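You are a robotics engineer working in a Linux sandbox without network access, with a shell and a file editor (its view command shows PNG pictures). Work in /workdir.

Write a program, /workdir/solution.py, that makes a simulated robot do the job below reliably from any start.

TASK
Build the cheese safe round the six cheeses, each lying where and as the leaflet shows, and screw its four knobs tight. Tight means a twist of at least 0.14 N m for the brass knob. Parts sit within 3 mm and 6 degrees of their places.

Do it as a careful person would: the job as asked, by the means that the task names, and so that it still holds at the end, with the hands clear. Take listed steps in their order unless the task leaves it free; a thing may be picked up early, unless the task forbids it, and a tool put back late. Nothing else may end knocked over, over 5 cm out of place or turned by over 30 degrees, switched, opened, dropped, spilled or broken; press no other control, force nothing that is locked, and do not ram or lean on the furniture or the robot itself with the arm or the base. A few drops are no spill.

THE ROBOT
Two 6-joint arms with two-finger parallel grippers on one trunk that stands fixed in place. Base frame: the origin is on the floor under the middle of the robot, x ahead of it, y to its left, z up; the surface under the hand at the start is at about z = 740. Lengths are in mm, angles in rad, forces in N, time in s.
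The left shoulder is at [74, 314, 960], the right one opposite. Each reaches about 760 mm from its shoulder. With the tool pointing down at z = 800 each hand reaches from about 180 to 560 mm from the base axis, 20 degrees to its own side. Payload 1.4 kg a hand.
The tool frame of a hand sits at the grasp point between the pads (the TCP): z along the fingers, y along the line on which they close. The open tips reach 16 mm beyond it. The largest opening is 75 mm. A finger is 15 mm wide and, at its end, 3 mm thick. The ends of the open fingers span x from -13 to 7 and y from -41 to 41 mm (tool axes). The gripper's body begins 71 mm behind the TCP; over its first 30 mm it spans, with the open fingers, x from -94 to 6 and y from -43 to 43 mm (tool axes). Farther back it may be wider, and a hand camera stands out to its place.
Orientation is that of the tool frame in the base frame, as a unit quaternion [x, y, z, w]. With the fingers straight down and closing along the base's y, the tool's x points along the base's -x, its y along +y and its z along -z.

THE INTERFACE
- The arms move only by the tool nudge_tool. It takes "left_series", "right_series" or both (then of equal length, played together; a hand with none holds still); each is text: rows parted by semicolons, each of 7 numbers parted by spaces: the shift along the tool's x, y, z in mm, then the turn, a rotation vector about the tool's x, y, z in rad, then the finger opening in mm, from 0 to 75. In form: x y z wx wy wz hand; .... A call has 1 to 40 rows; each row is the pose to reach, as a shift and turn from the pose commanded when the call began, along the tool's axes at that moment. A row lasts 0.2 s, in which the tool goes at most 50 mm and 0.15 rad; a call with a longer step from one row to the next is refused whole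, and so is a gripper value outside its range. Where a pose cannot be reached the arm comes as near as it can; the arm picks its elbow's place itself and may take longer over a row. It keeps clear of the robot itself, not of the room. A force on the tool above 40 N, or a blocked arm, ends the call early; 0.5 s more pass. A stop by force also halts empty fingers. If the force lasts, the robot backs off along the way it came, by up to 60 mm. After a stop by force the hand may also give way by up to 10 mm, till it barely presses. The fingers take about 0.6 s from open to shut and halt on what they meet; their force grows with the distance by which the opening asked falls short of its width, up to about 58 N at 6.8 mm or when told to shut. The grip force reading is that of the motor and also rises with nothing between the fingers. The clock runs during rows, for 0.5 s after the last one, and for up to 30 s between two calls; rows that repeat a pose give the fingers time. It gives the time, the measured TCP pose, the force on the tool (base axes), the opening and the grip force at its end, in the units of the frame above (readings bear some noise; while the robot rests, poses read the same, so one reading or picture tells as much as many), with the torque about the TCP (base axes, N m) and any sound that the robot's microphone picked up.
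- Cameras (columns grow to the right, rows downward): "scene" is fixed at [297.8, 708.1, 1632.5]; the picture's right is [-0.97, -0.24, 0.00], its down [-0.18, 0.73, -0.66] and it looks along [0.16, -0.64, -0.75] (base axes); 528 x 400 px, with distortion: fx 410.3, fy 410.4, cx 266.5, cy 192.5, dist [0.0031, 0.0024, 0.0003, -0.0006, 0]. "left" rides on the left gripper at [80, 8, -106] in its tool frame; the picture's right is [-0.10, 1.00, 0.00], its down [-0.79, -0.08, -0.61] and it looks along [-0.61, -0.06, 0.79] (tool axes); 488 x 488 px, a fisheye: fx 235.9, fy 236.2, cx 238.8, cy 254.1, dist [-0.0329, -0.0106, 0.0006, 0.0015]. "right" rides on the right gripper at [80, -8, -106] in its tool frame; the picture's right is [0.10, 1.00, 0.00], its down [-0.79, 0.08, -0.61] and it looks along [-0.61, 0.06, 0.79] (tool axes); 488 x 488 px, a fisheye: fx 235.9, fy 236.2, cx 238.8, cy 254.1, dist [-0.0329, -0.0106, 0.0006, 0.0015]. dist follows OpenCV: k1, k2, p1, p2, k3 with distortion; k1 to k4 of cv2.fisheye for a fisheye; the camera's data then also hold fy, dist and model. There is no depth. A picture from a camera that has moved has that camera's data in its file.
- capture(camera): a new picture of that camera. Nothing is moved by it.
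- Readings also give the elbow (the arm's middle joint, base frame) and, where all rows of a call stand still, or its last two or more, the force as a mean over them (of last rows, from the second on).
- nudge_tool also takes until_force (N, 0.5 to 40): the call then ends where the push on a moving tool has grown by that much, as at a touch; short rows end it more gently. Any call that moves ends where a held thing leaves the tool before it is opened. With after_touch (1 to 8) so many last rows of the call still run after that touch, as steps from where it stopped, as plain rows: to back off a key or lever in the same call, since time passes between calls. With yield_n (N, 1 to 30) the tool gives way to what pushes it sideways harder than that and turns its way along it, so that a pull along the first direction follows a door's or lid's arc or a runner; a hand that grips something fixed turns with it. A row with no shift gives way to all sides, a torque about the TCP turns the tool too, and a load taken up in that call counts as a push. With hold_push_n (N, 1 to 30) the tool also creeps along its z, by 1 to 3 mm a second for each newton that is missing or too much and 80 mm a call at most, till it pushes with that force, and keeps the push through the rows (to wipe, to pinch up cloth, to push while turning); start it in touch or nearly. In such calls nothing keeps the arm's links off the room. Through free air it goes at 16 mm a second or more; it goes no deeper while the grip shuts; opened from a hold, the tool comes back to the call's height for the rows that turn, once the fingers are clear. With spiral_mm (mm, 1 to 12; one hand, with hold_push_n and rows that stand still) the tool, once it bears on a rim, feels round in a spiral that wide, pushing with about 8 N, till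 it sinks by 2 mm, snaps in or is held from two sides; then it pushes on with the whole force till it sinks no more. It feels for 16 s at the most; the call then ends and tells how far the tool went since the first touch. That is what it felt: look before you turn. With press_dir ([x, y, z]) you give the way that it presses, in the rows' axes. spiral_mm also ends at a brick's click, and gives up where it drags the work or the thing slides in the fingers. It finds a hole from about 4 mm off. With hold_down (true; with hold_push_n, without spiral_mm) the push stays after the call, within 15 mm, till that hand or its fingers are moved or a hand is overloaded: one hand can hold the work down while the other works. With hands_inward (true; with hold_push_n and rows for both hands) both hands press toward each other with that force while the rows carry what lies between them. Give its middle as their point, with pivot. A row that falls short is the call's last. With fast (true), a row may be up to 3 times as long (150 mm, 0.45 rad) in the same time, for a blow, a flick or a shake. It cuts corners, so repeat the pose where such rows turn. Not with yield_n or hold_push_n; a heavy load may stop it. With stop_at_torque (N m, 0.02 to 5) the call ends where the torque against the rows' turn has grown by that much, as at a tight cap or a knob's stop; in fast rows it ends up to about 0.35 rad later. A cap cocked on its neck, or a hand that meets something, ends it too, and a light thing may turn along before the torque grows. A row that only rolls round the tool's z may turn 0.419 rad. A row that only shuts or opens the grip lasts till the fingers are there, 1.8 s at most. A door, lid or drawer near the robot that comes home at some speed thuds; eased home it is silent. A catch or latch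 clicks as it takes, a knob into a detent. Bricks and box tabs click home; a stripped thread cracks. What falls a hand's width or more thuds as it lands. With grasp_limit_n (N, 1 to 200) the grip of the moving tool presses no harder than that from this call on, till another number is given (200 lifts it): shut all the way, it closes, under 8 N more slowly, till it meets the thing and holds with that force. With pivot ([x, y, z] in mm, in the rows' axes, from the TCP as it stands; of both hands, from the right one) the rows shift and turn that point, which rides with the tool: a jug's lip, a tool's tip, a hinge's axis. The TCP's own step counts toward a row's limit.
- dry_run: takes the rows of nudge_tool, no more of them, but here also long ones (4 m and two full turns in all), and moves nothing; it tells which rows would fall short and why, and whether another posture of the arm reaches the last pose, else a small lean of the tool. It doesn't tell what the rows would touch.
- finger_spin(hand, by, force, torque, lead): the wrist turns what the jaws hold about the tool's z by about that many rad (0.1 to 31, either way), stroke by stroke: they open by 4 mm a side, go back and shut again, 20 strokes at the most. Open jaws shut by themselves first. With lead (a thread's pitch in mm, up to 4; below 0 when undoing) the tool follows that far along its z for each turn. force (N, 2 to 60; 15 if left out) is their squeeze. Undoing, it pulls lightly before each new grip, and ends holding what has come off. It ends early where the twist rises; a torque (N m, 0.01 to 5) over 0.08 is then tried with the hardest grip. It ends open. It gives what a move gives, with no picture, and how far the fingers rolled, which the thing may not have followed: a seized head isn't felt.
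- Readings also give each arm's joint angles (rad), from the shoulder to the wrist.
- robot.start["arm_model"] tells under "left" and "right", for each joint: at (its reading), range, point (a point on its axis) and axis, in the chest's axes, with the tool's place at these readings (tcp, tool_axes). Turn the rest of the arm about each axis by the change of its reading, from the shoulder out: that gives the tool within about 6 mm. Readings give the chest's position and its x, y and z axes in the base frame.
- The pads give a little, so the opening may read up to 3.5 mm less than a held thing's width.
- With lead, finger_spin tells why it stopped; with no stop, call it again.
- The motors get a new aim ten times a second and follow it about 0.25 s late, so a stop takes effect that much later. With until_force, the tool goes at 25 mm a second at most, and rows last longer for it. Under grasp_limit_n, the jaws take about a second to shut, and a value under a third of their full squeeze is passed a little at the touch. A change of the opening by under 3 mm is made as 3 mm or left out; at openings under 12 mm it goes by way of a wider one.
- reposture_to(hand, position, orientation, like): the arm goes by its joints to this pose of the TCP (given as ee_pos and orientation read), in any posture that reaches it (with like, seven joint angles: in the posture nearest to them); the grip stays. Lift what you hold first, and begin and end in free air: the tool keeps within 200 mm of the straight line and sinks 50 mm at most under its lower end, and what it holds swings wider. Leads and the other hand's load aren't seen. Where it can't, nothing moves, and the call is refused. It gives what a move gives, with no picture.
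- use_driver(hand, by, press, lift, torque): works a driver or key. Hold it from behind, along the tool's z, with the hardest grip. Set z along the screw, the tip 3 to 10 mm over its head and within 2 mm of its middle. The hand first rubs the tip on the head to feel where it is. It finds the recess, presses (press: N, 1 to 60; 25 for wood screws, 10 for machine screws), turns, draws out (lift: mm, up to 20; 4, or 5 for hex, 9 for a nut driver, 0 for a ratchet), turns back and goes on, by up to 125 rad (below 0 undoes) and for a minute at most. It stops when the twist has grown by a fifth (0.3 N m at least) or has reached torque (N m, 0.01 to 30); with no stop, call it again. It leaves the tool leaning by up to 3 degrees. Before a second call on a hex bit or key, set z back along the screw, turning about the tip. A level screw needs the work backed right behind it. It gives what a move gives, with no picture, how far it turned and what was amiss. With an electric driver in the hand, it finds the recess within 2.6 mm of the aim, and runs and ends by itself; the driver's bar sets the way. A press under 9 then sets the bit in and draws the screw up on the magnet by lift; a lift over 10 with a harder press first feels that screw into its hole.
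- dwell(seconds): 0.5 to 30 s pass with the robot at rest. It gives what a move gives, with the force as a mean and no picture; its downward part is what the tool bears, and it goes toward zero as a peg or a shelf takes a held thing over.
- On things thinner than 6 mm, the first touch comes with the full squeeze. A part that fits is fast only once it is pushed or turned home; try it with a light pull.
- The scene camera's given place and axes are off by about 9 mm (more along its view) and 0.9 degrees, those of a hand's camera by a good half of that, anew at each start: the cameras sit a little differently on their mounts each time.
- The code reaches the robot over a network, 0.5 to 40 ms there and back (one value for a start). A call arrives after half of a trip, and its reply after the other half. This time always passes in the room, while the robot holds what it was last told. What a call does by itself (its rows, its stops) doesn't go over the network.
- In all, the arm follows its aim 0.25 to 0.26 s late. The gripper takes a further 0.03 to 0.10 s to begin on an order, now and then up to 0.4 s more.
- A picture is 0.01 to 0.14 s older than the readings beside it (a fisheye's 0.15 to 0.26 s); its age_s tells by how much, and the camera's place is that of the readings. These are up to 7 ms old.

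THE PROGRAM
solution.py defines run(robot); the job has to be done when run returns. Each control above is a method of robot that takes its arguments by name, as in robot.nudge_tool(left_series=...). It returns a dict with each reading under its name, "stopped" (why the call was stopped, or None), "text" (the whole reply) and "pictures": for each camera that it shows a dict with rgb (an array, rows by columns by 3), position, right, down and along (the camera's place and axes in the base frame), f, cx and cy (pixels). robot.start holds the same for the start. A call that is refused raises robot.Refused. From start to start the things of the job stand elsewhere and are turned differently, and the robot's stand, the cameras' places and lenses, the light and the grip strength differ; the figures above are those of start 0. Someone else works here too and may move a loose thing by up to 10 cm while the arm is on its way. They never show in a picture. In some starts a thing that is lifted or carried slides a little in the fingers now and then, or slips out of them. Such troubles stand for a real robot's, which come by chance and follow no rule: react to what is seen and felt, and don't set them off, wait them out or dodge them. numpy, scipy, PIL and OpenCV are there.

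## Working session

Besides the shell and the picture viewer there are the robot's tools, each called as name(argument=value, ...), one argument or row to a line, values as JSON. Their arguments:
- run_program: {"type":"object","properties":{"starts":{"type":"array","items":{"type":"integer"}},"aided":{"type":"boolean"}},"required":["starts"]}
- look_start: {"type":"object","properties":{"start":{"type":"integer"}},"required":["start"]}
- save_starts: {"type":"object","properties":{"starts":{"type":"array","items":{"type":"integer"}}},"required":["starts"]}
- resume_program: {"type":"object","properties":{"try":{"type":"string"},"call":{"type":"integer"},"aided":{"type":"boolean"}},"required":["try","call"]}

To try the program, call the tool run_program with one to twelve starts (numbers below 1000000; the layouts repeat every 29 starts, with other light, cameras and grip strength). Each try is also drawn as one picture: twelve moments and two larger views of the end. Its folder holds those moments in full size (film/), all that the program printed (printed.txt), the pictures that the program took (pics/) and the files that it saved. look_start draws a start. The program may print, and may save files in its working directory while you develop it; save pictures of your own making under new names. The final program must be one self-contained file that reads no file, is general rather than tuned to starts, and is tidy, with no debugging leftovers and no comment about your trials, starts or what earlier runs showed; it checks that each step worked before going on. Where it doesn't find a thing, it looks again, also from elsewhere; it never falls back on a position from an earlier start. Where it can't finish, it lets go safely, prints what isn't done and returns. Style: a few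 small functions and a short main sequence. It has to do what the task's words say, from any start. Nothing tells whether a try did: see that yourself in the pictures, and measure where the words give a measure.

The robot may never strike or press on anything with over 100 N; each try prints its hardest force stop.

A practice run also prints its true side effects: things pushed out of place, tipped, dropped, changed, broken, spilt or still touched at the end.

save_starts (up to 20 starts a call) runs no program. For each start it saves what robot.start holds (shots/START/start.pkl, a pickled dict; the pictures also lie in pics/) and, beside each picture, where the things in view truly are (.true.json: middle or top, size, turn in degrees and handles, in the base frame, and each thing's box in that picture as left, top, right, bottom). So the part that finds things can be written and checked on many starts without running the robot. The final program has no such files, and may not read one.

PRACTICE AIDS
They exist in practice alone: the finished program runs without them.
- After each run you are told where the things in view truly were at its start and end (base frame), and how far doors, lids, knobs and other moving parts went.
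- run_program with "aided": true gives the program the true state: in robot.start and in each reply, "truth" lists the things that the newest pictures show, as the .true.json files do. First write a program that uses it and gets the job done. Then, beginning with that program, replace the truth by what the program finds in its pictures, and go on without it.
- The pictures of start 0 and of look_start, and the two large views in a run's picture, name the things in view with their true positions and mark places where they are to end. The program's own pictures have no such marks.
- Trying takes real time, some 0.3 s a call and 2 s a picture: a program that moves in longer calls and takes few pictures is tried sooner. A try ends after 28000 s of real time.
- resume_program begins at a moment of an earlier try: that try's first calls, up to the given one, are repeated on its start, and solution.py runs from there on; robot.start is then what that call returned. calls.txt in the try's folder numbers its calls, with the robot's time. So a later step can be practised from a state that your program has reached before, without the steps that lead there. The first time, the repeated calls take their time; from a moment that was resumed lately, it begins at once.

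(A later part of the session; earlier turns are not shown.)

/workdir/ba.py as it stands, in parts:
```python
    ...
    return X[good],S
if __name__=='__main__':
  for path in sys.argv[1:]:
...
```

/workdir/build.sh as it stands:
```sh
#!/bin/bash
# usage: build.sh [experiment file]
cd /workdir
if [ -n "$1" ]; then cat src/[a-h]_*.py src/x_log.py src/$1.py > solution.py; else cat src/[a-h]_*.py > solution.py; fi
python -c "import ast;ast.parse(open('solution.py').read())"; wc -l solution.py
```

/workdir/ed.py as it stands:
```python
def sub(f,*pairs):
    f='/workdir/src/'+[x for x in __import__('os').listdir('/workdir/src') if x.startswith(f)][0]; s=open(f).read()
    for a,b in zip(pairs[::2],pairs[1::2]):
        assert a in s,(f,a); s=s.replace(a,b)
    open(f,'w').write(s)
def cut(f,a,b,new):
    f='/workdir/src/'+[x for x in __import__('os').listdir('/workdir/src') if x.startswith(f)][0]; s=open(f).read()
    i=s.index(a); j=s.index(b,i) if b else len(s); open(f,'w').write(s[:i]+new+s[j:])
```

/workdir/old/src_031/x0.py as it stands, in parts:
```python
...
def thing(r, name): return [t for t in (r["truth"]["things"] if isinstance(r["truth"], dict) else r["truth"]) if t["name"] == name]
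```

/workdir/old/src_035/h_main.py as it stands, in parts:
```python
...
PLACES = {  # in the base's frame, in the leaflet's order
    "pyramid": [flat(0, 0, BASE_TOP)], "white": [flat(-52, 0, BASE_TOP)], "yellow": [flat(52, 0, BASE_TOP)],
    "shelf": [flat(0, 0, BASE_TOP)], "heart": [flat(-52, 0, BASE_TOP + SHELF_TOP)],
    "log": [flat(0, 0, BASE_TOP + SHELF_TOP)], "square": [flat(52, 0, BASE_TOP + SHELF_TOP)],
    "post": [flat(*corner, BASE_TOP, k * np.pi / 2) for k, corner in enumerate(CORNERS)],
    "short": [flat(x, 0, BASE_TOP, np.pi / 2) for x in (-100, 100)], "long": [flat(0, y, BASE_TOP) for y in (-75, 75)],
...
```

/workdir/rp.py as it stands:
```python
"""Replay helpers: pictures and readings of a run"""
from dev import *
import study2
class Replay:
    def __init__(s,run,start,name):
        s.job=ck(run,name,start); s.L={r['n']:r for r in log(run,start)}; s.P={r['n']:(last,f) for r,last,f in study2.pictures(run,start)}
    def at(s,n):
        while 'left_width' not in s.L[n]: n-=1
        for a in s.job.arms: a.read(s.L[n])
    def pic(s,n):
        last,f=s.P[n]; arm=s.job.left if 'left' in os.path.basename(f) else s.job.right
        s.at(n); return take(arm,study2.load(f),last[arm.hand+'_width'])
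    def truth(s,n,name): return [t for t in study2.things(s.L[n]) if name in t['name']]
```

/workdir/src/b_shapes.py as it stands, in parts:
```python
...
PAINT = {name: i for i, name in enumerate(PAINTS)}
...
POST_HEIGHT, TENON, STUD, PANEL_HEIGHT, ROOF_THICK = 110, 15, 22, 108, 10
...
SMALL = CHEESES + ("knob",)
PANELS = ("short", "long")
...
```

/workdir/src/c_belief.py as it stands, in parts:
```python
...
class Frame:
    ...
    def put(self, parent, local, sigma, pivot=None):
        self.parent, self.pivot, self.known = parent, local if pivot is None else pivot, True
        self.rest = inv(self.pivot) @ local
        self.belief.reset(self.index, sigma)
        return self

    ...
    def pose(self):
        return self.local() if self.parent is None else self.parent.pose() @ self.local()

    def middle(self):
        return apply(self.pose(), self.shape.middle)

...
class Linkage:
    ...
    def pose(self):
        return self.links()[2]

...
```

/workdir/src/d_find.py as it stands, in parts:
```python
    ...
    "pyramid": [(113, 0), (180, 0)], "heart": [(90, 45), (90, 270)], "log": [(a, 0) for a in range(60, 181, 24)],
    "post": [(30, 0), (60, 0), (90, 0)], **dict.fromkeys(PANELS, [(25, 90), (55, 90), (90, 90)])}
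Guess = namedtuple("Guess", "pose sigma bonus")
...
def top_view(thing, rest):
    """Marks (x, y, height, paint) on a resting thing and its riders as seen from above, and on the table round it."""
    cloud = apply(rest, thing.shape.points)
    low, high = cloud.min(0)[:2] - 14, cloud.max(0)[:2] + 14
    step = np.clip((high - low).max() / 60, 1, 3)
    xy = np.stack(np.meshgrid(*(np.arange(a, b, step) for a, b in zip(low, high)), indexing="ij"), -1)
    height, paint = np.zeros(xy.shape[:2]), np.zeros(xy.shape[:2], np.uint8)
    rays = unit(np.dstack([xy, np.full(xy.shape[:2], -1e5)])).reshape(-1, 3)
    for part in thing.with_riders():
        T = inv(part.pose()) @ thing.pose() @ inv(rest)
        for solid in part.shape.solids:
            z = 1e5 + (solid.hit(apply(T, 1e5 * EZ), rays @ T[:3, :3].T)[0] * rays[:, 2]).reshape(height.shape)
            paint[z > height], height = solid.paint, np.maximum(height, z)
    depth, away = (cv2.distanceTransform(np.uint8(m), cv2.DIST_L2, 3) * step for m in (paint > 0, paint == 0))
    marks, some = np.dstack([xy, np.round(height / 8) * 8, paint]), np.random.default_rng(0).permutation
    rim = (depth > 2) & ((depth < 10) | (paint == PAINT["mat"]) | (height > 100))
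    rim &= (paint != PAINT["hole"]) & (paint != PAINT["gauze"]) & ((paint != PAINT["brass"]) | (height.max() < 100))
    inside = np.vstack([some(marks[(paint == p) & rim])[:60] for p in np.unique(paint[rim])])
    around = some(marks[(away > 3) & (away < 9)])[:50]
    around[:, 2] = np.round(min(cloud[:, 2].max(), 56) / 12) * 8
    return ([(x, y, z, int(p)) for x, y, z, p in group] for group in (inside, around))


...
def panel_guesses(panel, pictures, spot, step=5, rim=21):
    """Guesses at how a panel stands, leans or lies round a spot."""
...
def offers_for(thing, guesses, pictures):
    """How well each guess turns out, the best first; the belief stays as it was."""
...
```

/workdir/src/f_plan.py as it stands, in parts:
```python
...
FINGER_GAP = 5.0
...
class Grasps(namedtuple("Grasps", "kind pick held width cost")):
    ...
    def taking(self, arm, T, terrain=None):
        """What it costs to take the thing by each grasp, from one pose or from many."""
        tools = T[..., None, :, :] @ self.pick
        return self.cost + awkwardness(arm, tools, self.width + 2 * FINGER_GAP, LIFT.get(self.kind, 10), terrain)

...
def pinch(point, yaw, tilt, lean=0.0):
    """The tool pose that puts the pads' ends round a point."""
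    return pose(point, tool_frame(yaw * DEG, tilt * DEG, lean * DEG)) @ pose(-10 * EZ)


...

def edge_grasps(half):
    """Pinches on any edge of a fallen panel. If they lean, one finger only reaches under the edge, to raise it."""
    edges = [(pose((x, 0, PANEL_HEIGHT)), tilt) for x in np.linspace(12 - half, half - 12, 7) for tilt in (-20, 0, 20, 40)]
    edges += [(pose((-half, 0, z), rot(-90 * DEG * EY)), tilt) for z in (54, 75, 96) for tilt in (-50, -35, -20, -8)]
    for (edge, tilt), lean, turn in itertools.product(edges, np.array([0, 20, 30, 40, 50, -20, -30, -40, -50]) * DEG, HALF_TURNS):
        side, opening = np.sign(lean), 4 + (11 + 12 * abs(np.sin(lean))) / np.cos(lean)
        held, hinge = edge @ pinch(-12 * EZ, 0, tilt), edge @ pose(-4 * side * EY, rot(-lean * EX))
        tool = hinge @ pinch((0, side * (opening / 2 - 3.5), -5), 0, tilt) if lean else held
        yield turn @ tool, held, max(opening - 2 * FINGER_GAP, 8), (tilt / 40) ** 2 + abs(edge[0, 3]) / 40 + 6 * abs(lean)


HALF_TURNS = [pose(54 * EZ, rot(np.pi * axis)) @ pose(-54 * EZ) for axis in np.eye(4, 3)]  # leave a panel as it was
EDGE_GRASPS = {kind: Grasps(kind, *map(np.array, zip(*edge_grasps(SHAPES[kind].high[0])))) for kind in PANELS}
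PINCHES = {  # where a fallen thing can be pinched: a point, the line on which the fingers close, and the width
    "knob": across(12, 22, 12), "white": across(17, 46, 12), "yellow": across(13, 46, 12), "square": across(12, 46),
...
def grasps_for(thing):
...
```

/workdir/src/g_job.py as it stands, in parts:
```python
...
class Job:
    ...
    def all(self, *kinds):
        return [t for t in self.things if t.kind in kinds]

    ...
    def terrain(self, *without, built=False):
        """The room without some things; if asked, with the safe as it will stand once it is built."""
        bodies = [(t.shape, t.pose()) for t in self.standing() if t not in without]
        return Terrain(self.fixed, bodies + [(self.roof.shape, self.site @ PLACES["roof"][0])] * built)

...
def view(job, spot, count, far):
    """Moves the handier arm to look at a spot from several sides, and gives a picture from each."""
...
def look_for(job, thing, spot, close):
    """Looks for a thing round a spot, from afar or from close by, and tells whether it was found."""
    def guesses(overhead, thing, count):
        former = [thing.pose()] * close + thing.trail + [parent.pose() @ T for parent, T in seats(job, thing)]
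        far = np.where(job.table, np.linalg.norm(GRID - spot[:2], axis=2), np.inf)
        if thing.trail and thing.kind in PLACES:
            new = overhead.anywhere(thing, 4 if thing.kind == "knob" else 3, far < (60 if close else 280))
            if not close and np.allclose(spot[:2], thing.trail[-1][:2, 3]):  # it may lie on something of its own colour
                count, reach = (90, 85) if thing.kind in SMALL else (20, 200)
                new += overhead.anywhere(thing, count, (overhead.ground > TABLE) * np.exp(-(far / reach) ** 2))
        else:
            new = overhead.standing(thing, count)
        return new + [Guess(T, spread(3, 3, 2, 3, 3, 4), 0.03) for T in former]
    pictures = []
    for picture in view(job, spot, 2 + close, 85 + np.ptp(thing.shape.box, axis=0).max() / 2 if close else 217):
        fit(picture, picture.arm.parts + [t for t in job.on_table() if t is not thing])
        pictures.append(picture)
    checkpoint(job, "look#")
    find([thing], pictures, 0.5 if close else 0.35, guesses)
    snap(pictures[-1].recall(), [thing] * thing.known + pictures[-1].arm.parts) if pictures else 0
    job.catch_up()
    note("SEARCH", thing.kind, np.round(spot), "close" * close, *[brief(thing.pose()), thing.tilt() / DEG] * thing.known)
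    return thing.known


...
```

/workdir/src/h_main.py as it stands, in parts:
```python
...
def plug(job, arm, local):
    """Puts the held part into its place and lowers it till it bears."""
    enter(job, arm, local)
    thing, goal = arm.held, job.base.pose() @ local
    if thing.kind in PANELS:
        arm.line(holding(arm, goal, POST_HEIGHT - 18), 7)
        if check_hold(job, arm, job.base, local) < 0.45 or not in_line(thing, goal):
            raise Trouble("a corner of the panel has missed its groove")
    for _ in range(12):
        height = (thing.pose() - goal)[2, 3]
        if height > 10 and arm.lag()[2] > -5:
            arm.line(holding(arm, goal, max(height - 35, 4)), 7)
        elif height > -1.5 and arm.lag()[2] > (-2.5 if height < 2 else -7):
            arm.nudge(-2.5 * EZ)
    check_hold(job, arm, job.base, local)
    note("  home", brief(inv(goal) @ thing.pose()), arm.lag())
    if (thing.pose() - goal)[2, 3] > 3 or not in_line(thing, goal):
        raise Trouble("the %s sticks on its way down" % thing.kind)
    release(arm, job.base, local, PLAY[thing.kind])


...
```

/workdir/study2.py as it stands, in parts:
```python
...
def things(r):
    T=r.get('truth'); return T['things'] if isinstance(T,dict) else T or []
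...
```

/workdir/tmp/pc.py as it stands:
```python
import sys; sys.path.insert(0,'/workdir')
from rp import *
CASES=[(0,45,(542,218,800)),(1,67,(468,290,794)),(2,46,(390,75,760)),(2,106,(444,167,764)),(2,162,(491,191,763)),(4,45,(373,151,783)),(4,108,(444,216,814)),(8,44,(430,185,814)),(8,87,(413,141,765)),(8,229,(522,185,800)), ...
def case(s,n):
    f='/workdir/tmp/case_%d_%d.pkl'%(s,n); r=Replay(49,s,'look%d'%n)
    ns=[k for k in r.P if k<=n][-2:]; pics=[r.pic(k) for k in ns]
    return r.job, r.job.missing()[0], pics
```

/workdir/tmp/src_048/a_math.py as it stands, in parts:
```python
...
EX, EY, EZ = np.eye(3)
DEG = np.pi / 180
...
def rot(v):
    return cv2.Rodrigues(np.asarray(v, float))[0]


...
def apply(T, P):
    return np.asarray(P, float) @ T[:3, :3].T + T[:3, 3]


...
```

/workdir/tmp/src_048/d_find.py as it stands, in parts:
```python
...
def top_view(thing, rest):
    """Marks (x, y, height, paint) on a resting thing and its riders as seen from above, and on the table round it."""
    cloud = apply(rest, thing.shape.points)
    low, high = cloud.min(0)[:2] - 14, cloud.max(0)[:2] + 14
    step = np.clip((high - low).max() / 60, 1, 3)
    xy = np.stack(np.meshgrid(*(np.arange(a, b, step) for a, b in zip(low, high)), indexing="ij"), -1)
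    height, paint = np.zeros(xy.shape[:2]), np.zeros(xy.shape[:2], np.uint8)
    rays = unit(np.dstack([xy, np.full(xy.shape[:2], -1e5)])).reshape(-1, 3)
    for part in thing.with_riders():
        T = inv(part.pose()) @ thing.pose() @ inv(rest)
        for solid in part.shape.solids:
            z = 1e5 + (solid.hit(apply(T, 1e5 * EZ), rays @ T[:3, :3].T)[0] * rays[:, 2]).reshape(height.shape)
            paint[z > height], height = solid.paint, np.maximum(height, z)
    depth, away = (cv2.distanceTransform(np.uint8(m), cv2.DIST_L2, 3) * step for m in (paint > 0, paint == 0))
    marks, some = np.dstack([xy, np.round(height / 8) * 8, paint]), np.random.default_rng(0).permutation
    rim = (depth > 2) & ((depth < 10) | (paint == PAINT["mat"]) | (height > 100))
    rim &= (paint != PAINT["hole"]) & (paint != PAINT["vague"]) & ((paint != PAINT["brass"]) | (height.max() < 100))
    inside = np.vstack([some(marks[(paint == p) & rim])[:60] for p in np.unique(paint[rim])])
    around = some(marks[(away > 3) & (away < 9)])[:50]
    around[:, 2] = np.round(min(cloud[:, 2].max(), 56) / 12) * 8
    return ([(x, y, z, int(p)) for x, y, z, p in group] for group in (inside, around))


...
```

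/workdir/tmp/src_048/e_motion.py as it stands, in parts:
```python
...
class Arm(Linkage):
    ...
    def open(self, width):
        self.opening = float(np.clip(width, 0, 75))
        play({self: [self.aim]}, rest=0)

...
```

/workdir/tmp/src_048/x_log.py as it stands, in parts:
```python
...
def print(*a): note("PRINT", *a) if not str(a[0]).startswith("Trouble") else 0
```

```bash
cd /workdir && cp tmp/b_shapes_vague.py src/b_shapes.py && python3 - <<'E'
import sys; sys.path.insert(0,'/workdir')
from ed import *
sub('d','''(paint != PAINT["hole"]) & (paint != PAINT["gauze"]) &''','''(paint != PAINT["hole"]) & (paint != PAINT["vague"]) &''',
'''    "post": [(30, 0), (60, 0), (90, 0)], **dict.fromkeys(PANELS, [(25, 90), (55, 90), (90, 90)])}''','''    "post": [(30, 0), (60, 0), (90, 0)]}''')
sub('g','''        if thing.trail and thing.kind in PLACES:
''','''        if thing.kind in PANELS:
            new = panel_guesses(thing, pictures, spot)
        elif thing.trail and thing.kind in PLACES:
''','''view(job, spot, 2 + close, 85''','''view(job, spot, 2 + (close or thing.kind in PANELS), 85''')
E
sed -n '1,330p' src/h_main.py | grep -v "^ *note(\|^ *snap("
```

```text
# ---------------------------------------------------------------- bringing the base and the panels within reach

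def least_sum(cost):
    """For costs by thing and place, the least total and the thing that it gives to each place."""
    orders = np.array(list(itertools.permutations(range(len(cost)))))
    totals = cost[orders, np.arange(len(cost))].sum(1)
    return totals.min(0), orders[totals.argmin(0)]


def building_cost(job, kind, sites):
    """For each site of the base, what it would cost to bring the things of a kind to their places."""
    grasps, cost = GRASPS[kind], 60.0
    for arm in job.arms:
        take = np.array([grasps.taking(arm, thing.pose()) for thing in job.all(kind)])
        leave = np.array([grasps.leaving(arm, sites[:, None] @ alike(kind, place)[:, None, None]).min(0)
                          for place in PLACES[kind]])
        cost = np.minimum(cost, (np.minimum(take, DETOUR + 2 * grasps.cost)[:, None, None] + leave).min(-1))
    return least_sum(cost)[0]


def site_cost(job, sites, short=8.0):
    """How hard the safe would be to build at each site, also if the base stopped a little short of it."""
    farther = shifted(sites, short * EX)
    cost = sum(np.maximum(building_cost(job, kind, sites), building_cost(job, kind, farther)) for kind in PANELS)
    for place in PLACES["knob"]:
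        cost += np.min([600 / np.maximum(stroke_angles(arm, sites @ place).max(-1), 10) for arm in job.arms], 0)
    return cost + building_cost(job, "post", sites)


def room_for(job, *movers):
    """How far each cell of the grid lies from the things on the table that stay where they are."""
    return distances(~covered([t for t in job.on_table() if t not in movers]))


def in_the_way(room, thing, goals):
    """Whether a thing would come too near to another as it slides to each goal."""
    ways = np.array([[between(thing.pose(), goal, t) for t in np.linspace(0.15, 1, 7)] for goal in goals])
    return least_distance(room, thing, ways).min(1) < np.clip(least_distance(room, thing, thing.pose()) - 3, 2, 9)


def choose_site(job, gain):
    """Where on the table the safe is easiest to build; the base's present pose, unless another is clearly better."""
    base, start, room = job.base, job.base.pose(), room_for(job, job.base, *job.all(*SMALL))
    sites = np.array([flat(x, y, TABLE, turn * DEG) for x in range(330, 560, 14) for y in range(-220, 130, 18)
                      for turn in np.arange(-90, 91, 15) + 15 * round(yaw_of(start) / DEG / 15)])
    spare = np.minimum(distances(job.table) - 5, room - 15)
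    sites = np.array([start, *sites[in_parts(lambda part: least_distance(spare, base, part), sites) > 0]])
    cost = in_parts(lambda part: site_cost(job, part) + 100 * in_the_way(room, base, part), sites)
    cost += [gain + np.dot(gap(start, site), (0.01, 3)) for site in sites]
    cost[:1] = site_cost(job, sites[:1], 0)
    cost += 60 / np.maximum(least_distance(room, base, sites), 1)
    return sites[cost.argmin()]


def pinch_wall(job, arm, thing, wall):
    """Sinks one finger into a socket or slot, and pinches the wall beside it."""
    hover(job, arm, thing, wall)
    arm.line(shifted(thing.pose() @ wall.pick, 15 * EZ))
    observe(arm, *thing.with_riders())
    arm.settle(shifted(thing.pose() @ wall.pick, 12 * EZ), 0.5, 4)
    arm.nudge(-14.5 * EZ, step=3)
    if arm.miss(thing.pose() @ wall.pick)[0][2] < -4:
        arm.blocked.append(arm.pose())
        raise Trouble("a finger missed its hole in the " + thing.kind)
    for force in (6, 18, 60 if thing is job.base else 25):
        arm.grip(force)
    if not -4 < arm.width - wall.width < 7:
        arm.blocked.append(arm.pose())
        raise Trouble("the fingers missed the wall of the " + thing.kind)


def haul(holds, start, goal, drag):
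    """Moves the hands on a thing in stages; they make up for how far the pull bends them, and bear down a little."""
    ways = {arm: unit(((goal - start) @ hold)[:3, 3] * (1, 1, 0)) for arm, hold in holds.items()}
    pulls = dict.fromkeys(holds, drag)
    for part in (*np.linspace(0, 1, int(max(gap(start, goal) / np.r_[35, 0.12])) + 2)[1:], 1, 1):
        tools = {arm: between(start, goal, part) @ hold for arm, hold in holds.items()}
        aims = {arm: arm.aim_for(T, pulls[arm] * ways[arm] - 5 * EZ) for arm, T in tools.items()}
        play({arm: [between(arm.aim, aim, t) for t in eased(6)] for arm, aim in aims.items()})
        pulls = {arm: np.clip(pulls[arm] + 0.25 * arm.miss(T)[0] @ ways[arm], 0, 3 * drag) for arm, T in tools.items()}
    play({arm: [between(arm.aim, arm.aim_for(pose(arm.pose()[:3, 3], (goal @ hold)[:3, :3])), t) for t in eased(4)]
          for arm, hold in holds.items()})


def slide(job, thing, walls, goal):
    """Slides a thing over the table, as far toward a goal as the hands keep their pinch on its walls."""
    for arm, wall in walls.items():
        pinch_wall(job, arm, thing, wall)
    holds, sigma = {arm: inv(thing.pose()) @ arm.pose() for arm in walls}, lying(4, 2)
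    try:
        haul(holds, thing.pose(), goal, 6.0 if thing is job.base else 1.5)
    except Trouble as trouble:
        print("The %s stopped short: %s" % (thing.kind, trouble))
        sigma = lying(10, 5)
    poses = [arm.pose() @ inv(holds[arm]) for arm in [arm for arm in holds if arm.width > 8] or holds]
    T = between(poses[0], poses[-1], 0.5)
    thing.put(None, flat(*T[:2, 3], TABLE, yaw_of(T)), sigma)
    for arm, wall in walls.items():
        arm.open(max(wall.width, arm.width) + 6)
    for arm in walls:
        arm.line(retreat(arm, shifted(arm.pose(), 10 * EZ), 40))
    if min([observe(arm, *thing.with_riders()) for arm in walls]) < 0.4:
        thing.lose()


def plan_pull(job, site):
    """A wall for each hand, and the pose up to which they can pull the base toward its site."""
    grasps, terrain = GRASPS["base"], job.terrain(job.base, *job.all(*SMALL))
    way = np.array([between(job.base.pose(), site, t) for t in np.linspace(0, 1, 6)])
    tools = way[:, None] @ grasps.pick
    left, right = (np.maximum.accumulate(awkwardness(arm, tools, 22, 12, terrain) + grasps.cost) for arm in job.arms)
    for k in range(len(way) - 1, 0, -1):
        cost = left[k][:, None] + right[k]
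        for pair in zip(*np.unravel_index(np.argsort(cost, None)[:np.isfinite(cost).sum()], cost.shape)):
            balls = [np.array([arm_balls(arm, arm.joints_for(tools[n, g])) for n in (0, k)]) for arm, g in zip(job.arms, pair)]
            if np.linalg.norm(balls[0][:, None] - balls[1][:, :, None], axis=3).min() > 125:
                return dict(zip(job.arms, map(grasps.only, pair))), way[k]
    return plan_tow(job, site, terrain)


def plan_tow(job, site, terrain):
    """A short pull by one hand, which can only draw the base toward the socket that it holds."""
    grasps, start = GRASPS["base"], job.base.pose()
    goals = np.array([start @ pose(45 * unit(apply(tool, 12 * EZ) * (1, 1, 0))) for tool in grasps.pick])
    cost = np.array([sum(awkwardness(arm, T @ grasps.pick, 22, 12, terrain) for T in (start, goals)) for arm in job.arms])
    cost += grasps.cost + np.linalg.norm((goals - site)[:, :2, 3], axis=1) / 5
    cost[:, in_the_way(room_for(job, job.base, *job.all(*SMALL)), job.base, goals)] = np.inf
    k, g = np.unravel_index(cost.argmin(), cost.shape)
    if np.isinf(cost[k, g]):
        raise Trouble("the base is out of reach")
    return {job.arms[k]: grasps.only(g)}, goals[g]


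def lanes(job, thing, walls, goals):
    """What a sliding thing and the hands on it sweep, with a margin; and the part of that which they draw near to."""
    way = np.array([between(A, B, t) for A, B in zip([thing.pose(), *goals], goals) for t in np.linspace(0, 1, 10)])
    swept = np.any([covered([thing], T) for T in way], 0)
    hands = placed(hand_cloud(22), way[:10, None] @ [wall.pick for wall in walls.values()]).reshape(-1, 3)
    swept[cells(hands[hands[:, 2] < TABLE + 52])] = True
    near = distances(~swept)
    return near < 24, near < np.minimum(15, distances(~covered([thing])) - 3)


def taking_cost(job, thing, *without, built=False):
    terrain, grasps = job.terrain(thing, *without, built=built), grasps_for(thing)
    return min(grasps.taking(arm, thing.pose(), terrain).min() for arm in job.arms)


def can_take(job, thing, *without):
    return np.isfinite(taking_cost(job, thing, *without))


def make_room(job, thing):
    """Sets neighbours of a thing aside, if they leave the hands no way to it."""
    def far(other):
        return other.shape.distance(apply(inv(other.pose()), thing.pose()[None, :3, 3]))[0]
    loose = [t for t in job.all(*PLACES) if t.parent is not job.base or t.kind in CHEESES and can_take(job, t)]
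    near = sorted((t for t in loose if t is not thing), key=far)[:5]
    for blockers in itertools.chain(*(itertools.combinations(near, n) for n in range(5))):
        if can_take(job, thing, *blockers):
            for other in sorted(blockers, key=lambda t: t.pose()[0, 3]):
                if other.parent is job.rack:
                    turn_rack(job, other)
                set_aside(job, other, goals_of(job, other.kind), np.linalg.norm(GRID - thing.pose()[:2, 3], axis=2) < 200)
            return


def clear_away(job, thing, lane, way):
    if thing.parent is None and (covered([thing]) & way).any():
        make_room(job, thing)
        set_aside(job, thing, goals_of(job, thing.kind), lane)


def keep_in_reach(job, thing):
    """Sets a small thing aside if the safe would stand in the hands' way to it."""
    now, later = (taking_cost(job, thing, job.base, *job.all(*SMALL), built=built) for built in (False, True))
    if later > now + 5:
        make_room(job, thing)
        lane = np.any([covered([job.base], between(job.base.pose(), job.site, t)) for t in (0, 0.5, 1)], 0)
        set_aside(job, thing, goals_of(job, thing.kind), distances(~lane) < 40)


def clear_and_slide(job, thing, small, walls, *goals):
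    """Clears the small things from the way through all the goals, and slides a thing to the first."""
    for other in sorted(small, key=lambda t: t.pose()[0, 3]):
        persist(job, clear_away, other, *lanes(job, thing, walls, goals))
    checkpoint(job, "cleared")
    for arm in job.arms:
        job.park(arm)
    slide(job, thing, walls, goals[0])


def pull_base(job, gain):
    """Pulls the base toward where the arms reach all round it; tells whether it was there already."""
    job.site = choose_site(job, gain)
    for thing in job.all(*SMALL):
        persist(job, keep_in_reach, thing)
    if gap(job.site, job.base.pose())[0] == 0:
        return True
    clear_and_slide(job, job.base, job.all(*SMALL), *plan_pull(job, job.site), job.site)
    return False


def rack_places(job, wanted, room):
    """Poses for the rack, its present one first, and how ill each suits its panels and the table's tidiness."""
    rack, start = job.rack, job.rack.pose()
    shifts = np.vstack([(0, 0), *(disc(far, n=12) for far in (16, 34, 56, 80))])
    poses = np.array([start] + [shifted(job.rack_home @ flat(0, 0, 0, turn * DEG), (x, y, 0))
                                for x, y in shifts for turn in range(-60, 61, 10)])
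    astray = np.array([max(gap(job.rack_home, T) / np.r_[42, 25 * DEG]) for T in poses])
    cost = 4.0 * (astray > 1) if wanted else 50 * (astray > 1) + 3 * astray
    cost[1:] += [3 + np.dot(gap(start, T), (0.02, 2)) for T in poses[1:]] + 100 * in_the_way(room, rack, poses[1:])
    for panel in job.all(*PANELS):
        if panel.parent is rack:
            take = GRASPS[panel.kind].taking(job.left, poses @ panel.local())
            cost += np.minimum(take.min(1), 50 if panel is wanted else 5)
    return poses, cost


def turn_rack(job, wanted=None):
    """Slides the rack if a panel is hard to take, or, with none wanted, back near its first place; tells if it did."""
    if wanted and GRASPS[wanted.kind].taking(job.left, wanted.pose()).min() < 4:
        return False
    rack, small = job.rack, [t for t in job.all(*SMALL) if t.parent is None and can_take(job, t)]
    poses, cost = rack_places(job, wanted, room_for(job, rack, *small))
    panels, around = job.terrain(rack, *small), job.terrain(*rack.with_riders(), *small)
    walls, best = GRASPS[rack.kind], Move(cost[0], None, None, None)
    entries = [walls.taking(arm, poses[0], panels) for arm in job.arms]
    for k, (arm, entry) in itertools.product(np.argsort(cost), zip(job.arms, entries)):
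        usable = np.flatnonzero(cost[k] + 0.3 * entry < best.cost)
        if len(usable):
            way = np.array([[between(poses[0], poses[k], t)] for t in (0.25, 0.5, 0.75, 1)])
            total = cost[k] + 0.3 * (entry[usable] + walls.only(usable).leaving(arm, way, around, 15).max(0))
            if total.min() < best.cost:
                best = Move(total.min(), arm, walls.only(usable[total.argmin()]), poses[k])
    if best.arm:
        clear_and_slide(job, rack, small, {best.arm: best.grasp}, best.goal)
    return bool(best.arm)


# ---------------------------------------------------------------- building

DEPTH = {"post": TENON, "short": POST_HEIGHT, "long": POST_HEIGHT, "roof": STUD, "knob": STUD - ROOF_THICK - THREAD}
PLAY = {"post": spread(0.8, 0.8, 0.3, 0.6, 0.6, 2), "short": spread(1, 0.6, 0.3, 0.5, 0.2, 0.5),
        "long": spread(1, 0.6, 0.3, 0.5, 0.2, 0.4), "roof": lying(1, 0.5), "knob": spread(1, 1, 1, 1, 1, 0)}
LAYER = dict(zip(PLACES, (0, 0, 0, 1, 2, 2, 2, 3, 3, 3, 4, 4)))
PROBES = [(0, 0), (0, 0)] + [r * np.array([np.cos(a), np.sin(a)]) for r, n in ((1.3, 6), (2.6, 10))
                             for a in np.arange(n) * 2 * np.pi / n]


def guides_of(job, kind, local):
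    """The posts along which a part slides to its place."""
    reach = {"post": 0, "knob": 20, "roof": 150}.get(kind, 110)
    return [p for p in job.all("post") if p.parent is job.base and np.linalg.norm((p.local() - local)[:2, 3]) < reach]


def mouth(job, local, guides):
    """A place on the base, shifted and turned as the tops of the guiding posts lean."""
    if not guides:
        return job.base.pose() @ local
    tops = np.array([apply(post.local(), POST_HEIGHT * EZ)[:2] for post in guides])
    there, here = tops @ (1, 1j), (np.sign(tops) * CORNERS[2]) @ (1, 1j)
    turn = np.angle(np.sum((there - there.mean()) * np.conj(here - here.mean())))
    shift = there.mean() - here.mean() * np.exp(1j * turn)
    return job.base.pose() @ flat(shift.real, shift.imag, 0, turn) @ local


def waiting_place(arm, goal):
    """A place over a goal from which the camera sees it, and where the held part can't meet the shelf or a stud."""
    kind, behind = arm.held.kind, unit(holding(arm, goal)[:3, 0] * (1, 1, 0))
    asides = {"post": [(-15, -15, 0), (-20, -3, 0), (-3, -20, 0)] @ goal[:3, :3].T, "knob": [0 * EZ],
              "roof": [80 * behind, 40 * behind, 0 * EZ]}.get(kind, [18 * goal[:3, 1], -18 * goal[:3, 1]])
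    places = np.array([shifted(goal, aside + (DEPTH[kind] + 16) * EZ) for aside in asides])
    return places[np.minimum(arm.reach(places @ inv(arm.held.local())), 0.06 if kind == "roof" else 0.3).argmax()]


def feel_stud(job, knob, top):
    """Learns from a knob's resting on its stud how far from the camera it is held, which pictures tell poorly."""
    knob.loosen(spread(0.3, 0, 1.5, 0, 0, 0))
    foot = knob.pose()[:3, 3]
    job.belief.learn(np.r_[EZ, np.cross(foot, EZ)] @ (knob.jacobian() - job.base.jacobian()), top - foot[2], 0.25)


def peck(arm, rim):
    """Lowers the tool in small steps, steering it till the held part is at the rim; ends once that bears or is in."""
    free = arm.lag()
    for _ in range(7):
        shift = arm.miss(rim)[0]
        arm.nudge(0.6 * shift * (1, 1, 0) * (shift[2] < -0.3) - 2 * EZ)
        sunk = arm.miss(rim)[0][2]
        if sunk > 4.6 or arm.lag()[2] < -4.5 and sunk < shift[2] + 0.8:
            return
        if arm.held.kind in PANELS and np.linalg.norm(arm.lag() - free) > 5:
            return


def in_line(thing, goal):
    """Whether a part on its way down still lies along its socket, grooves or studs."""
    aside, turn = np.linalg.norm((thing.pose() - goal)[:2, 3]), gap(thing.pose(), goal)[1]
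    return aside < 8 and (turn < 3 * DEG or thing.kind not in PANELS)


def enter(job, arm, local):
    """Feels the held part into the mouth of its socket, grooves or holes, with a look at each try."""
    thing, depth, guides = arm.held, DEPTH[arm.held.kind], guides_of(job, arm.held.kind, local)
    job.go(arm, holding(arm, waiting_place(arm, mouth(job, local, guides))))
    for post in guides:
        post.loosen(0.5 * PLAY["post"])
    check_hold(job, arm, job.base, local)
    if thing is job.roof or thing.kind in PANELS:
        arm.line(holding(arm, mouth(job, local, guides), depth + 14))
    arm.nudge(*arm.miss(holding(arm, mouth(job, local, guides), depth + 4)), step=8)
    check_hold(job, arm, job.base, local)
    for x, y in PROBES:
        rim = holding(arm, shifted(mouth(job, local, guides), (x, y, 0)), depth)
        arm.settle(shifted(rim, 3 * EZ), 0.5)
        peck(arm, rim)
```

```bash
cd /workdir && sed -n '331,600p' src/h_main.py | grep -v "^ *note(\|^ *snap("; sed -n '/^def onward_cost/,/^def tipping_axis/p' src/g_job.py | head -24
```

```text
        lag = arm.lag()
        check_hold(job, arm, job.base, local)
        goal = job.base.pose() @ local
        if (thing.pose() - goal)[2, 3] < depth - 3.8 and in_line(thing, goal):
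            return
        if thing.kind == "knob" and lag[2] < -4.5:
            feel_stud(job, thing, goal[2, 3] + depth)
        arm.nudge((rim - arm.commanded())[2, 3] * EZ + 6 * EZ)
    raise Trouble("the %s won't go in" % thing.kind)


def plug(job, arm, local):
    """Puts the held part into its place and lowers it till it bears."""
    enter(job, arm, local)
    thing, goal = arm.held, job.base.pose() @ local
    if thing.kind in PANELS:
        arm.line(holding(arm, goal, POST_HEIGHT - 18), 7)
        if check_hold(job, arm, job.base, local) < 0.45 or not in_line(thing, goal):
            raise Trouble("a corner of the panel has missed its groove")
    for _ in range(12):
        height = (thing.pose() - goal)[2, 3]
        if height > 10 and arm.lag()[2] > -5:
            arm.line(holding(arm, goal, max(height - 35, 4)), 7)
        elif height > -1.5 and arm.lag()[2] > (-2.5 if height < 2 else -7):
            arm.nudge(-2.5 * EZ)
    check_hold(job, arm, job.base, local)
    if (thing.pose() - goal)[2, 3] > 3 or not in_line(thing, goal):
        raise Trouble("the %s sticks on its way down" % thing.kind)
    release(arm, job.base, local, PLAY[thing.kind])


def misfit(thing, place):
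    """How far a thing on the base lies from a place, in mm; a turn of 5 degrees counts as 3 mm."""
    shift, turn = min((gap(thing.local(), T) for T in alike(thing.kind, place)), key=lambda miss: miss[1])
    return max(shift, 0.6 * turn / DEG * (TURNS.get(thing.kind) != 12))


def on_support(job, kind, place):
    """A place on the base; one on the shelf is shifted and turned as far as the shelf is."""
    errors = alike("shelf", job.shelf.local() @ inv(PLACES["shelf"][0]))
    return min(errors, key=lambda T: abs(yaw_of(T))) @ place if LAYER[kind] == 2 else place


def off_place(job, thing):
    place = min(PLACES[thing.kind], key=lambda T: gap(T, thing.local())[0])
    return max(misfit(thing, place), misfit(thing, on_support(job, thing.kind, place)))


def left_to_do(job, kind):
    """The things of a kind that are not in a place, and the places that are not filled."""
    def sits(thing, place):
        return thing.parent is job.base and thing not in job.askew and misfit(thing, place) < 12
    return ([t for t in job.all(kind) if not any(sits(t, T) for T in PLACES[kind])],
            [T for T in PLACES[kind] if not any(sits(t, T) for t in job.all(kind))])


def next_move(job, kind):
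    """Pairs the things of a kind with their places, and tells which to move first, where to and how."""
    things, places = left_to_do(job, kind)
    moves = [[plan_move(job, thing, alike(kind, job.base.pose() @ T)) for T in places] for thing in things]
    order = least_sum(np.minimum([[move.cost for move in row] for row in moves], DETOUR + 3))[1]

    def urgency(option):
        thing, place, move = option
        near, far = (np.linalg.norm(T[:2, 3] - (60, 300)) for T in (thing.pose(), job.base.pose() @ place))
        return (near if kind in PANELS else 1000 * (move.cost > DETOUR + 3) - far) - 2000 * (thing.parent is None)
    return min(((things[i], places[j], moves[i][j]) for j, i in enumerate(order)), key=urgency)


def install(job, kind):
    """Brings one more thing of a kind to its place; by way of the table, if no grasp suits both ends."""
    thing, place, move = next_move(job, kind)
    if thing.parent is job.rack and turn_rack(job, thing):
        recover(job)
        move = move._replace(arm=None)
    if move.arm is None:
        make_room(job, thing)
        move = plan_move(job, thing, alike(kind, job.base.pose() @ place))
    for detours in range(2):
        if move.cost > (DETOUR + 3 if thing.parent is not job.base and not detours else 40):
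            set_aside(job, thing, alike(kind, job.base.pose() @ place))
            move = plan_move(job, thing, alike(kind, job.base.pose() @ place))
    arm = pick(job, move, thing)
    local = min(alike(kind, place), key=lambda T: gap(job.base.pose() @ T, move.goal)[1])
    local = between(local, on_support(job, kind, local), 0.5)
    job.unchecked.add(thing)
    for attempt in range(2):
        try:
            return plug(job, arm, local) if kind in DEPTH else lay(job, arm, job.base, local)
        except Trouble as trouble:
            draw_back(job, arm)
            if attempt or job.missing():
                raise
            report(job, trouble)


def inspect(job, things):
    """Measures from two sides where these things lie on the base, and notes those that lie askew."""
    for thing in things:
        thing.loosen(lying(0.8, 1.5))
    rest, matches = [t for t in job.base.with_riders() if t not in things], []
    for picture in view(job, apply(job.base.pose(), things[-1].local()[2, 3] * EZ), 2, 150):
        match_up(picture, *rest, *picture.arm.parts)
        matches.append([match_up(picture, thing, enough=0.45) for thing in things])
    job.checks.update(things)
    for thing, match in zip(things, np.max(matches, 0)):
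        if match < 0.3:
            thing.lose()
        elif off_place(job, thing) > min(2.2 + 0.2 * job.checks[thing], 2.8):
            job.askew.add(thing)
        else:
            job.unchecked.discard(thing)


def advance(job):
    """Takes the next step of the leaflet, once the earlier ones are checked; tells whether all parts are in place."""
    kind = next((kind for kind in PLACES if left_to_do(job, kind)[0]), None)
    built = [t for t in job.all(*PLACES) if t.parent is job.base and job.roof.parent is not job.base]
    open_to_view = [t for t in built if LAYER[t.kind] or job.shelf not in built]
    on_top = [t for t in built if LAYER[kind] < LAYER[t.kind] < LAYER["post"]]
    if any(LAYER[t.kind] < LAYER[kind] or off_place(job, t) > 3 for t in job.unchecked.intersection(open_to_view)):
        inspect(job, [t for t in open_to_view if t in job.unchecked or t is not job.shelf])
    elif on_top:
        set_aside(job, on_top[-1], goals_of(job, on_top[-1].kind))
    elif kind:
        checkpoint(job, kind + "#")
        install(job, kind)
    return kind is None


# ---------------------------------------------------------------- the knobs

STROKES = np.array([[pinch((0, 0, 13 - THREAD), yaw, tilt) for yaw in range(360, -360, -10)]
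                    for tilt in range(-20, 41, 10)])
TIGHT = 0.2  # N m, with a margin over the 0.14 asked for


def can_turn(arm, tools):
    return np.minimum(arm.reach(tools), arm.reach(above(tools, 30)) + 0.05) > 0.1


def stroke_angles(arm, places):
    """For each tilt of the hand, the longest stroke round a knob in degrees, less a little for the tilt."""
    free, run, longest = can_turn(arm, places[..., None, None, :, :] @ STROKES), 0, 0
    for k in range(free.shape[-1]):
        run = (run + 10) * free[..., k]
        longest = np.maximum(longest, run)
    return np.minimum(longest - 10, 220) - np.abs(np.arange(-20, 41, 10))


def plan_stroke(job, place):
    """The arm and the run of tool poses that turn a knob farthest in one stroke."""
    arm = max(job.arms, key=lambda arm: stroke_angles(arm, place).max())
    tools = place @ STROKES[stroke_angles(arm, place).argmax()]
    stops = np.flatnonzero(np.r_[True, ~can_turn(arm, tools), True])
    k = np.diff(stops).argmax()
    if stops[k + 1] - stops[k] < 6:
        raise Trouble("a knob is out of reach")
    return arm, tools[stops[k]:stops[k + 1] - 1]


def wrench(arm, path):
    """Turns the knob on slowly with a full grip, and tells the twist that it bears."""
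    arm.grip(55)
    play({arm: [fk(arm.side, q) for q in np.linspace(path[0], path[1], 4)]})
    twists = []
    for k in (1, 2, 3):
        arm.follow(path[k:k + 2], 0.5)
        twists.append(arm.reply[arm.hand + "_moment"][2])
    return twists


def screw(job, knob):
    """Screws a knob down stroke by stroke till it is tight; the pads slip before the thread could strip."""
    seat = min(PLACES["knob"], key=lambda T: gap(T, knob.local())[0])
    arm, tools = plan_stroke(job, flat(*knob.pose()[:2, 3], (job.base.pose() @ seat)[2, 3]))
    job.make_way(arm)
    arm.opening, before = 33.0, knob.pose()
    for T in (tools[-1], tools[0]):
        job.go(arm, retreat(arm, T, 30))
        observe(arm, knob, *[t for t in job.base.with_riders() if t is not knob])
    path = np.array([arm.joints_for(T) for T in shifted(tools, (knob.pose() - before)[:3, 3] * (1, 1, 0))])
    arm.glide(fk(arm.side, path[0]))
    for stroke in range(int(3600 / (10 * len(path) - 10)) + 2):
        arm.grip(FORCE["knob"])
        if abs(arm.width - 21) > 3:
            raise Trouble("the fingers missed a knob")
        snug = arm.follow(path, 2, stop_at_torque=0.15)
        k = np.linalg.norm(path - arm.q, axis=1).argmin()
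        arm.open(33)
        arm.follow(np.vstack([ik(arm.side, arm.aim), path[k::-1]]), 2)
        if snug:
            twists = wrench(arm, path)
            arm.open(33)
            arm.follow(path[4::-1], 2)
            if np.mean(sorted(twists)[1:]) > TIGHT:
                knob.put(job.base, flat(*knob.local()[:2, 3], seat[2, 3] - THREAD), spread(1, 1, 3, 1, 1, 0))
                arm.line(retreat(arm, arm.pose(), 35))
                observe(arm, knob, job.roof)
                return job.tight.add(knob)
    raise Trouble("a knob doesn't come tight")


# ---------------------------------------------------------------- the job

def bring_base(job):
    job.rack_home = persist(job, lambda job: job.rack.pose())
    for gain in (4, 8, 8, 8, 12, 12, 20, 20):
        if persist(job, pull_base, gain):
            return


def build(job):
    for _ in range(60):
        if persist(job, advance):
            return
    raise Hopeless("some part won't sit in its place")


def finish(job):
    """Screws the knobs tight, and puts the panels' rack back if it had to be moved far."""
    checkpoint(job, "built")
    for knob in job.all("knob"):
        persist(job, screw, knob)
    if persist(job, turn_rack):
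        persist(job, turn_rack)


def stand_clear(job):
    """Sets down what the hands hold and parks them."""
    for arm in job.arms * 3:
        try:
            draw_back(job, arm)
            if arm.held:
                put_down(job, arm)
            job.park(arm)
        except (Trouble, arm.robot.Refused) as trouble:
            report(job, trouble)


def run(robot):
    job = Job(robot)
    try:
        survey(job)
        bring_base(job)
        build(job)
        finish(job)
    except (Hopeless, Trouble) as trouble:
        parts = [t.kind for kind in PLACES for t in left_to_do(job, kind)[0]]
        print("Not done: %s. Parts not in place: %s. Knobs not tight: %d." % (trouble, parts, 4 - len(job.tight)))
    if job.table is not None:
        stand_clear(job)
def onward_cost(job, thing, stops, goals):
    """What it would cost to bring a thing from each of some places to one of its goals."""
    def cost(part):
        free = grasps.taking(arm, part) + leave
        best = np.argsort(free)[:, :4]
        return np.minimum(free.min(1) + 20, (grasps.only(best).taking(arm, part, later) + leave[best]).min(1))
    terrain, later, grasps, least = job.terrain(thing), job.terrain(thing, built=True), GRASPS[thing.kind], 60.0
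    for arm in job.arms:
        leave = np.minimum(np.min([grasps.leaving(arm, goal, terrain) for goal in goals], 0), 30)
        least = np.minimum(least, in_parts(cost, stops))
    return least


def stopovers(job, thing, goals, keep_free=False):
    """Free places on the table for a thing, and how ill each suits it on its way to one of its goals."""
    kind, spots, taken = thing.kind, GRID[::7, ::7], covered([t for t in job.on_table() if t is not thing]) | keep_free
    room = np.minimum(distances(job.table) - 5, distances(~taken))
    yaws = np.arange(0, 2 * np.pi / TURNS.get(kind, 2) - 0.1, np.pi / 6)
    stops = np.array([flat(x, y, TABLE - thing.shape.low[2], yaw)
                      for x, y in spots[(room[cells(spots)] > 25) & (spots[..., 0] < 640)] for yaw in yaws])
    stops = stops[in_parts(lambda part: least_distance(room, thing, part), stops) > (15 if kind in SMALL else 25)]
    stops = stops[np.argsort(np.linalg.norm((2 * stops - thing.pose() - goals[0])[:, :2, 3], axis=1))[:480 * len(yaws)]]
    stops = np.random.default_rng(0).permutation(stops)[:160 * len(yaws)]
    if not len(stops):
```

```bash
cd /workdir && export OMP_NUM_THREADS=1; cat > tmp/e1.py <<'E'
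import sys; sys.path.insert(0,'/workdir')
from ed import *
cut('f','def edge_grasps','HALF_TURNS = ','''def edge_grasps(half):
    """Pinches on any edge of a fallen panel. If they lean, one finger only reaches under the edge, to raise it."""
    edges = [(pose((x, 0, PANEL_HEIGHT)), tilt) for x in np.linspace(12 - half, half - 12, 7) for tilt in range(-20, 61, 20)]
    edges += [(pose((-half, 0, z), rot(-90 * DEG * EY)), tilt) for z in (54, 75, 96) for tilt in (-50, -35, -20, -8)]
    leans = [(0, 12)] + [(side * lean * DEG, depth) for side in (1, -1) for lean in (15, 28, 40, 50) for depth in (12, 7)]
    for (edge, tilt), (lean, depth), turn in itertools.product(edges, leans, HALF_TURNS):
        side, opening = np.sign(lean), 4 + (11 + (depth + 7) * abs(np.sin(lean))) / np.cos(lean)
        held, hinge = edge @ pinch(-12 * EZ, 0, tilt), edge @ pose(-4 * side * EY, rot(-lean * EX))
        tool = hinge @ pinch((0, side * (opening / 2 - 3.5), -depth), 0, tilt) if lean else held
        cost = (tilt / 40) ** 2 + abs(edge[0, 3]) / 30 + 5 * abs(lean) + 12 - depth
        yield turn @ tool, held, max(opening - 2 * FINGER_GAP, 8), cost


''')
E
python3 tmp/e1.py; ./build.sh x2; cat > tmp/t7.py <<'E'
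import sys,time; sys.path.insert(0,'/workdir/tmp')
from pc import *
out={}
for i in (0,2,3,4,5,8,10,11,12,14,15,17,18,19,21,22,24,25):
    s,n,c=CASES[i]; job,t,pics=case(s,n)
    if i==0:
        r=Replay(49,0,'look52'); job=r.job; t=min(job.all('short'),key=lambda t:t.middle()[0]); t.known=False; pics=[r.pic(k) for k in [k for k in r.P if k<=52][-3:]]
    G=panel_guesses(t,pics,np.array(c,float)); O=offers_for(t,G,pics)
    O=[o for o in O if np.linalg.norm(apply(o.pose,t.shape.middle)-c)<6]
    if not O: print(i,'none'); continue
    out[i]=(job.things.index(t),O[0].pose)
pickle.dump(out,open('tmp/found.pkl','wb'))
E
timeout 570 python3 tmp/t7.py
```

```text
2688 solution.py
0 none
```

```bash
cd /workdir && export OMP_NUM_THREADS=1; cat > tmp/t8.py <<'E'
import sys,time; sys.path.insert(0,'/workdir/tmp')
from pc import *
F=pickle.load(open('tmp/found.pkl','rb'))
def load(i):
    s,n,c=CASES[i]; job=ck(49,'look%d'%n,s); t=job.things[F[i][0]]; t.put(None,F[i][1],np.zeros(6)); return job,t
if __name__=='__main__':
  for i in F:
    job,t=load(i); g=grasps_for(t); terrain=job.terrain(t); T=t.pose(); up=T[:3,1]*np.sign(T[2,1])
    line='%d %d %s slope %.0f toward %.0f:'%(i,CASES[i][0],t.kind,np.arccos(up[2])/DEG,np.arctan2(-up[1],-up[0])/DEG)
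    for ter in (None,terrain,job.terrain(t,*job.all('post',*SMALL))):
        c=np.array([g.taking(arm,T,ter) for arm in job.arms]); a,k=np.unravel_index(c.argmin(),c.shape)
        line+=' | %.1f (%.1f) w%.0f'%(c.min(),g.cost[k],g.width[k]) if np.isfinite(c.min()) else ' | none'
    print(line)
E
timeout 570 python3 tmp/t8.py
```

```text
2 2 short slope 18 toward -165: | 3.4 (2.7) w17 | 5.7 (4.4) w24 | 3.8 (2.7) w17
3 2 short slope 0 toward 123: | 1.9 (1.3) w10 | 4.8 (3.5) w24 | 3.4 (2.4) w17
4 2 long slope 0 toward -107: | 2.0 (1.3) w10 | 15.1 (12.5) w28 | 15.1 (12.5) w28
5 4 short slope 51 toward -178: | 1.6 (0.2) w8 | 3.9 (2.1) w8 | 2.0 (0.2) w8
8 8 short slope 2 toward -172: | 3.9 (3.6) w10 | 8.5 (6.6) w34 | 5.6 (4.7) w17
10 8 long slope 41 toward -12: | 4.1 (3.3) w8 | none | none
11 11 short slope 26 toward 1: | 5.1 (4.4) w34 | 17.4 (10.8) w20 | 17.4 (10.8) w20
12 11 long slope 56 toward -1: | none | none | none
14 17 short slope 65 toward -1: | none | none | none
15 23 short slope 73 toward -173: | 0.2 (0.0) w8 | 3.1 (1.8) w8 | 0.6 (0.0) w8
17 23 long slope 1 toward -125: | 1.6 (1.3) w10 | 16.6 (12.2) w20 | 8.6 (4.4) w34
18 25 short slope 4 toward -66: | 1.8 (1.3) w10 | 18.3 (10.1) w20 | 5.4 (4.5) w17
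19 25 short slope 3 toward -61: | 1.9 (1.3) w10 | 14.9 (10.7) w20 | 5.4 (4.7) w17
21 25 long slope 66 toward 15: | none | none | none
22 26 short slope 68 toward -4: | 3.1 (2.5) w8 | 11.8 (2.5) w8 | 11.8 (2.5) w8
24 27 short slope 68 toward 4: | 4.8 (2.5) w8 | none | none
25 28 short slope 2 toward -95: | 1.6 (1.3) w10 | none | 5.2 (4.4) w24
```

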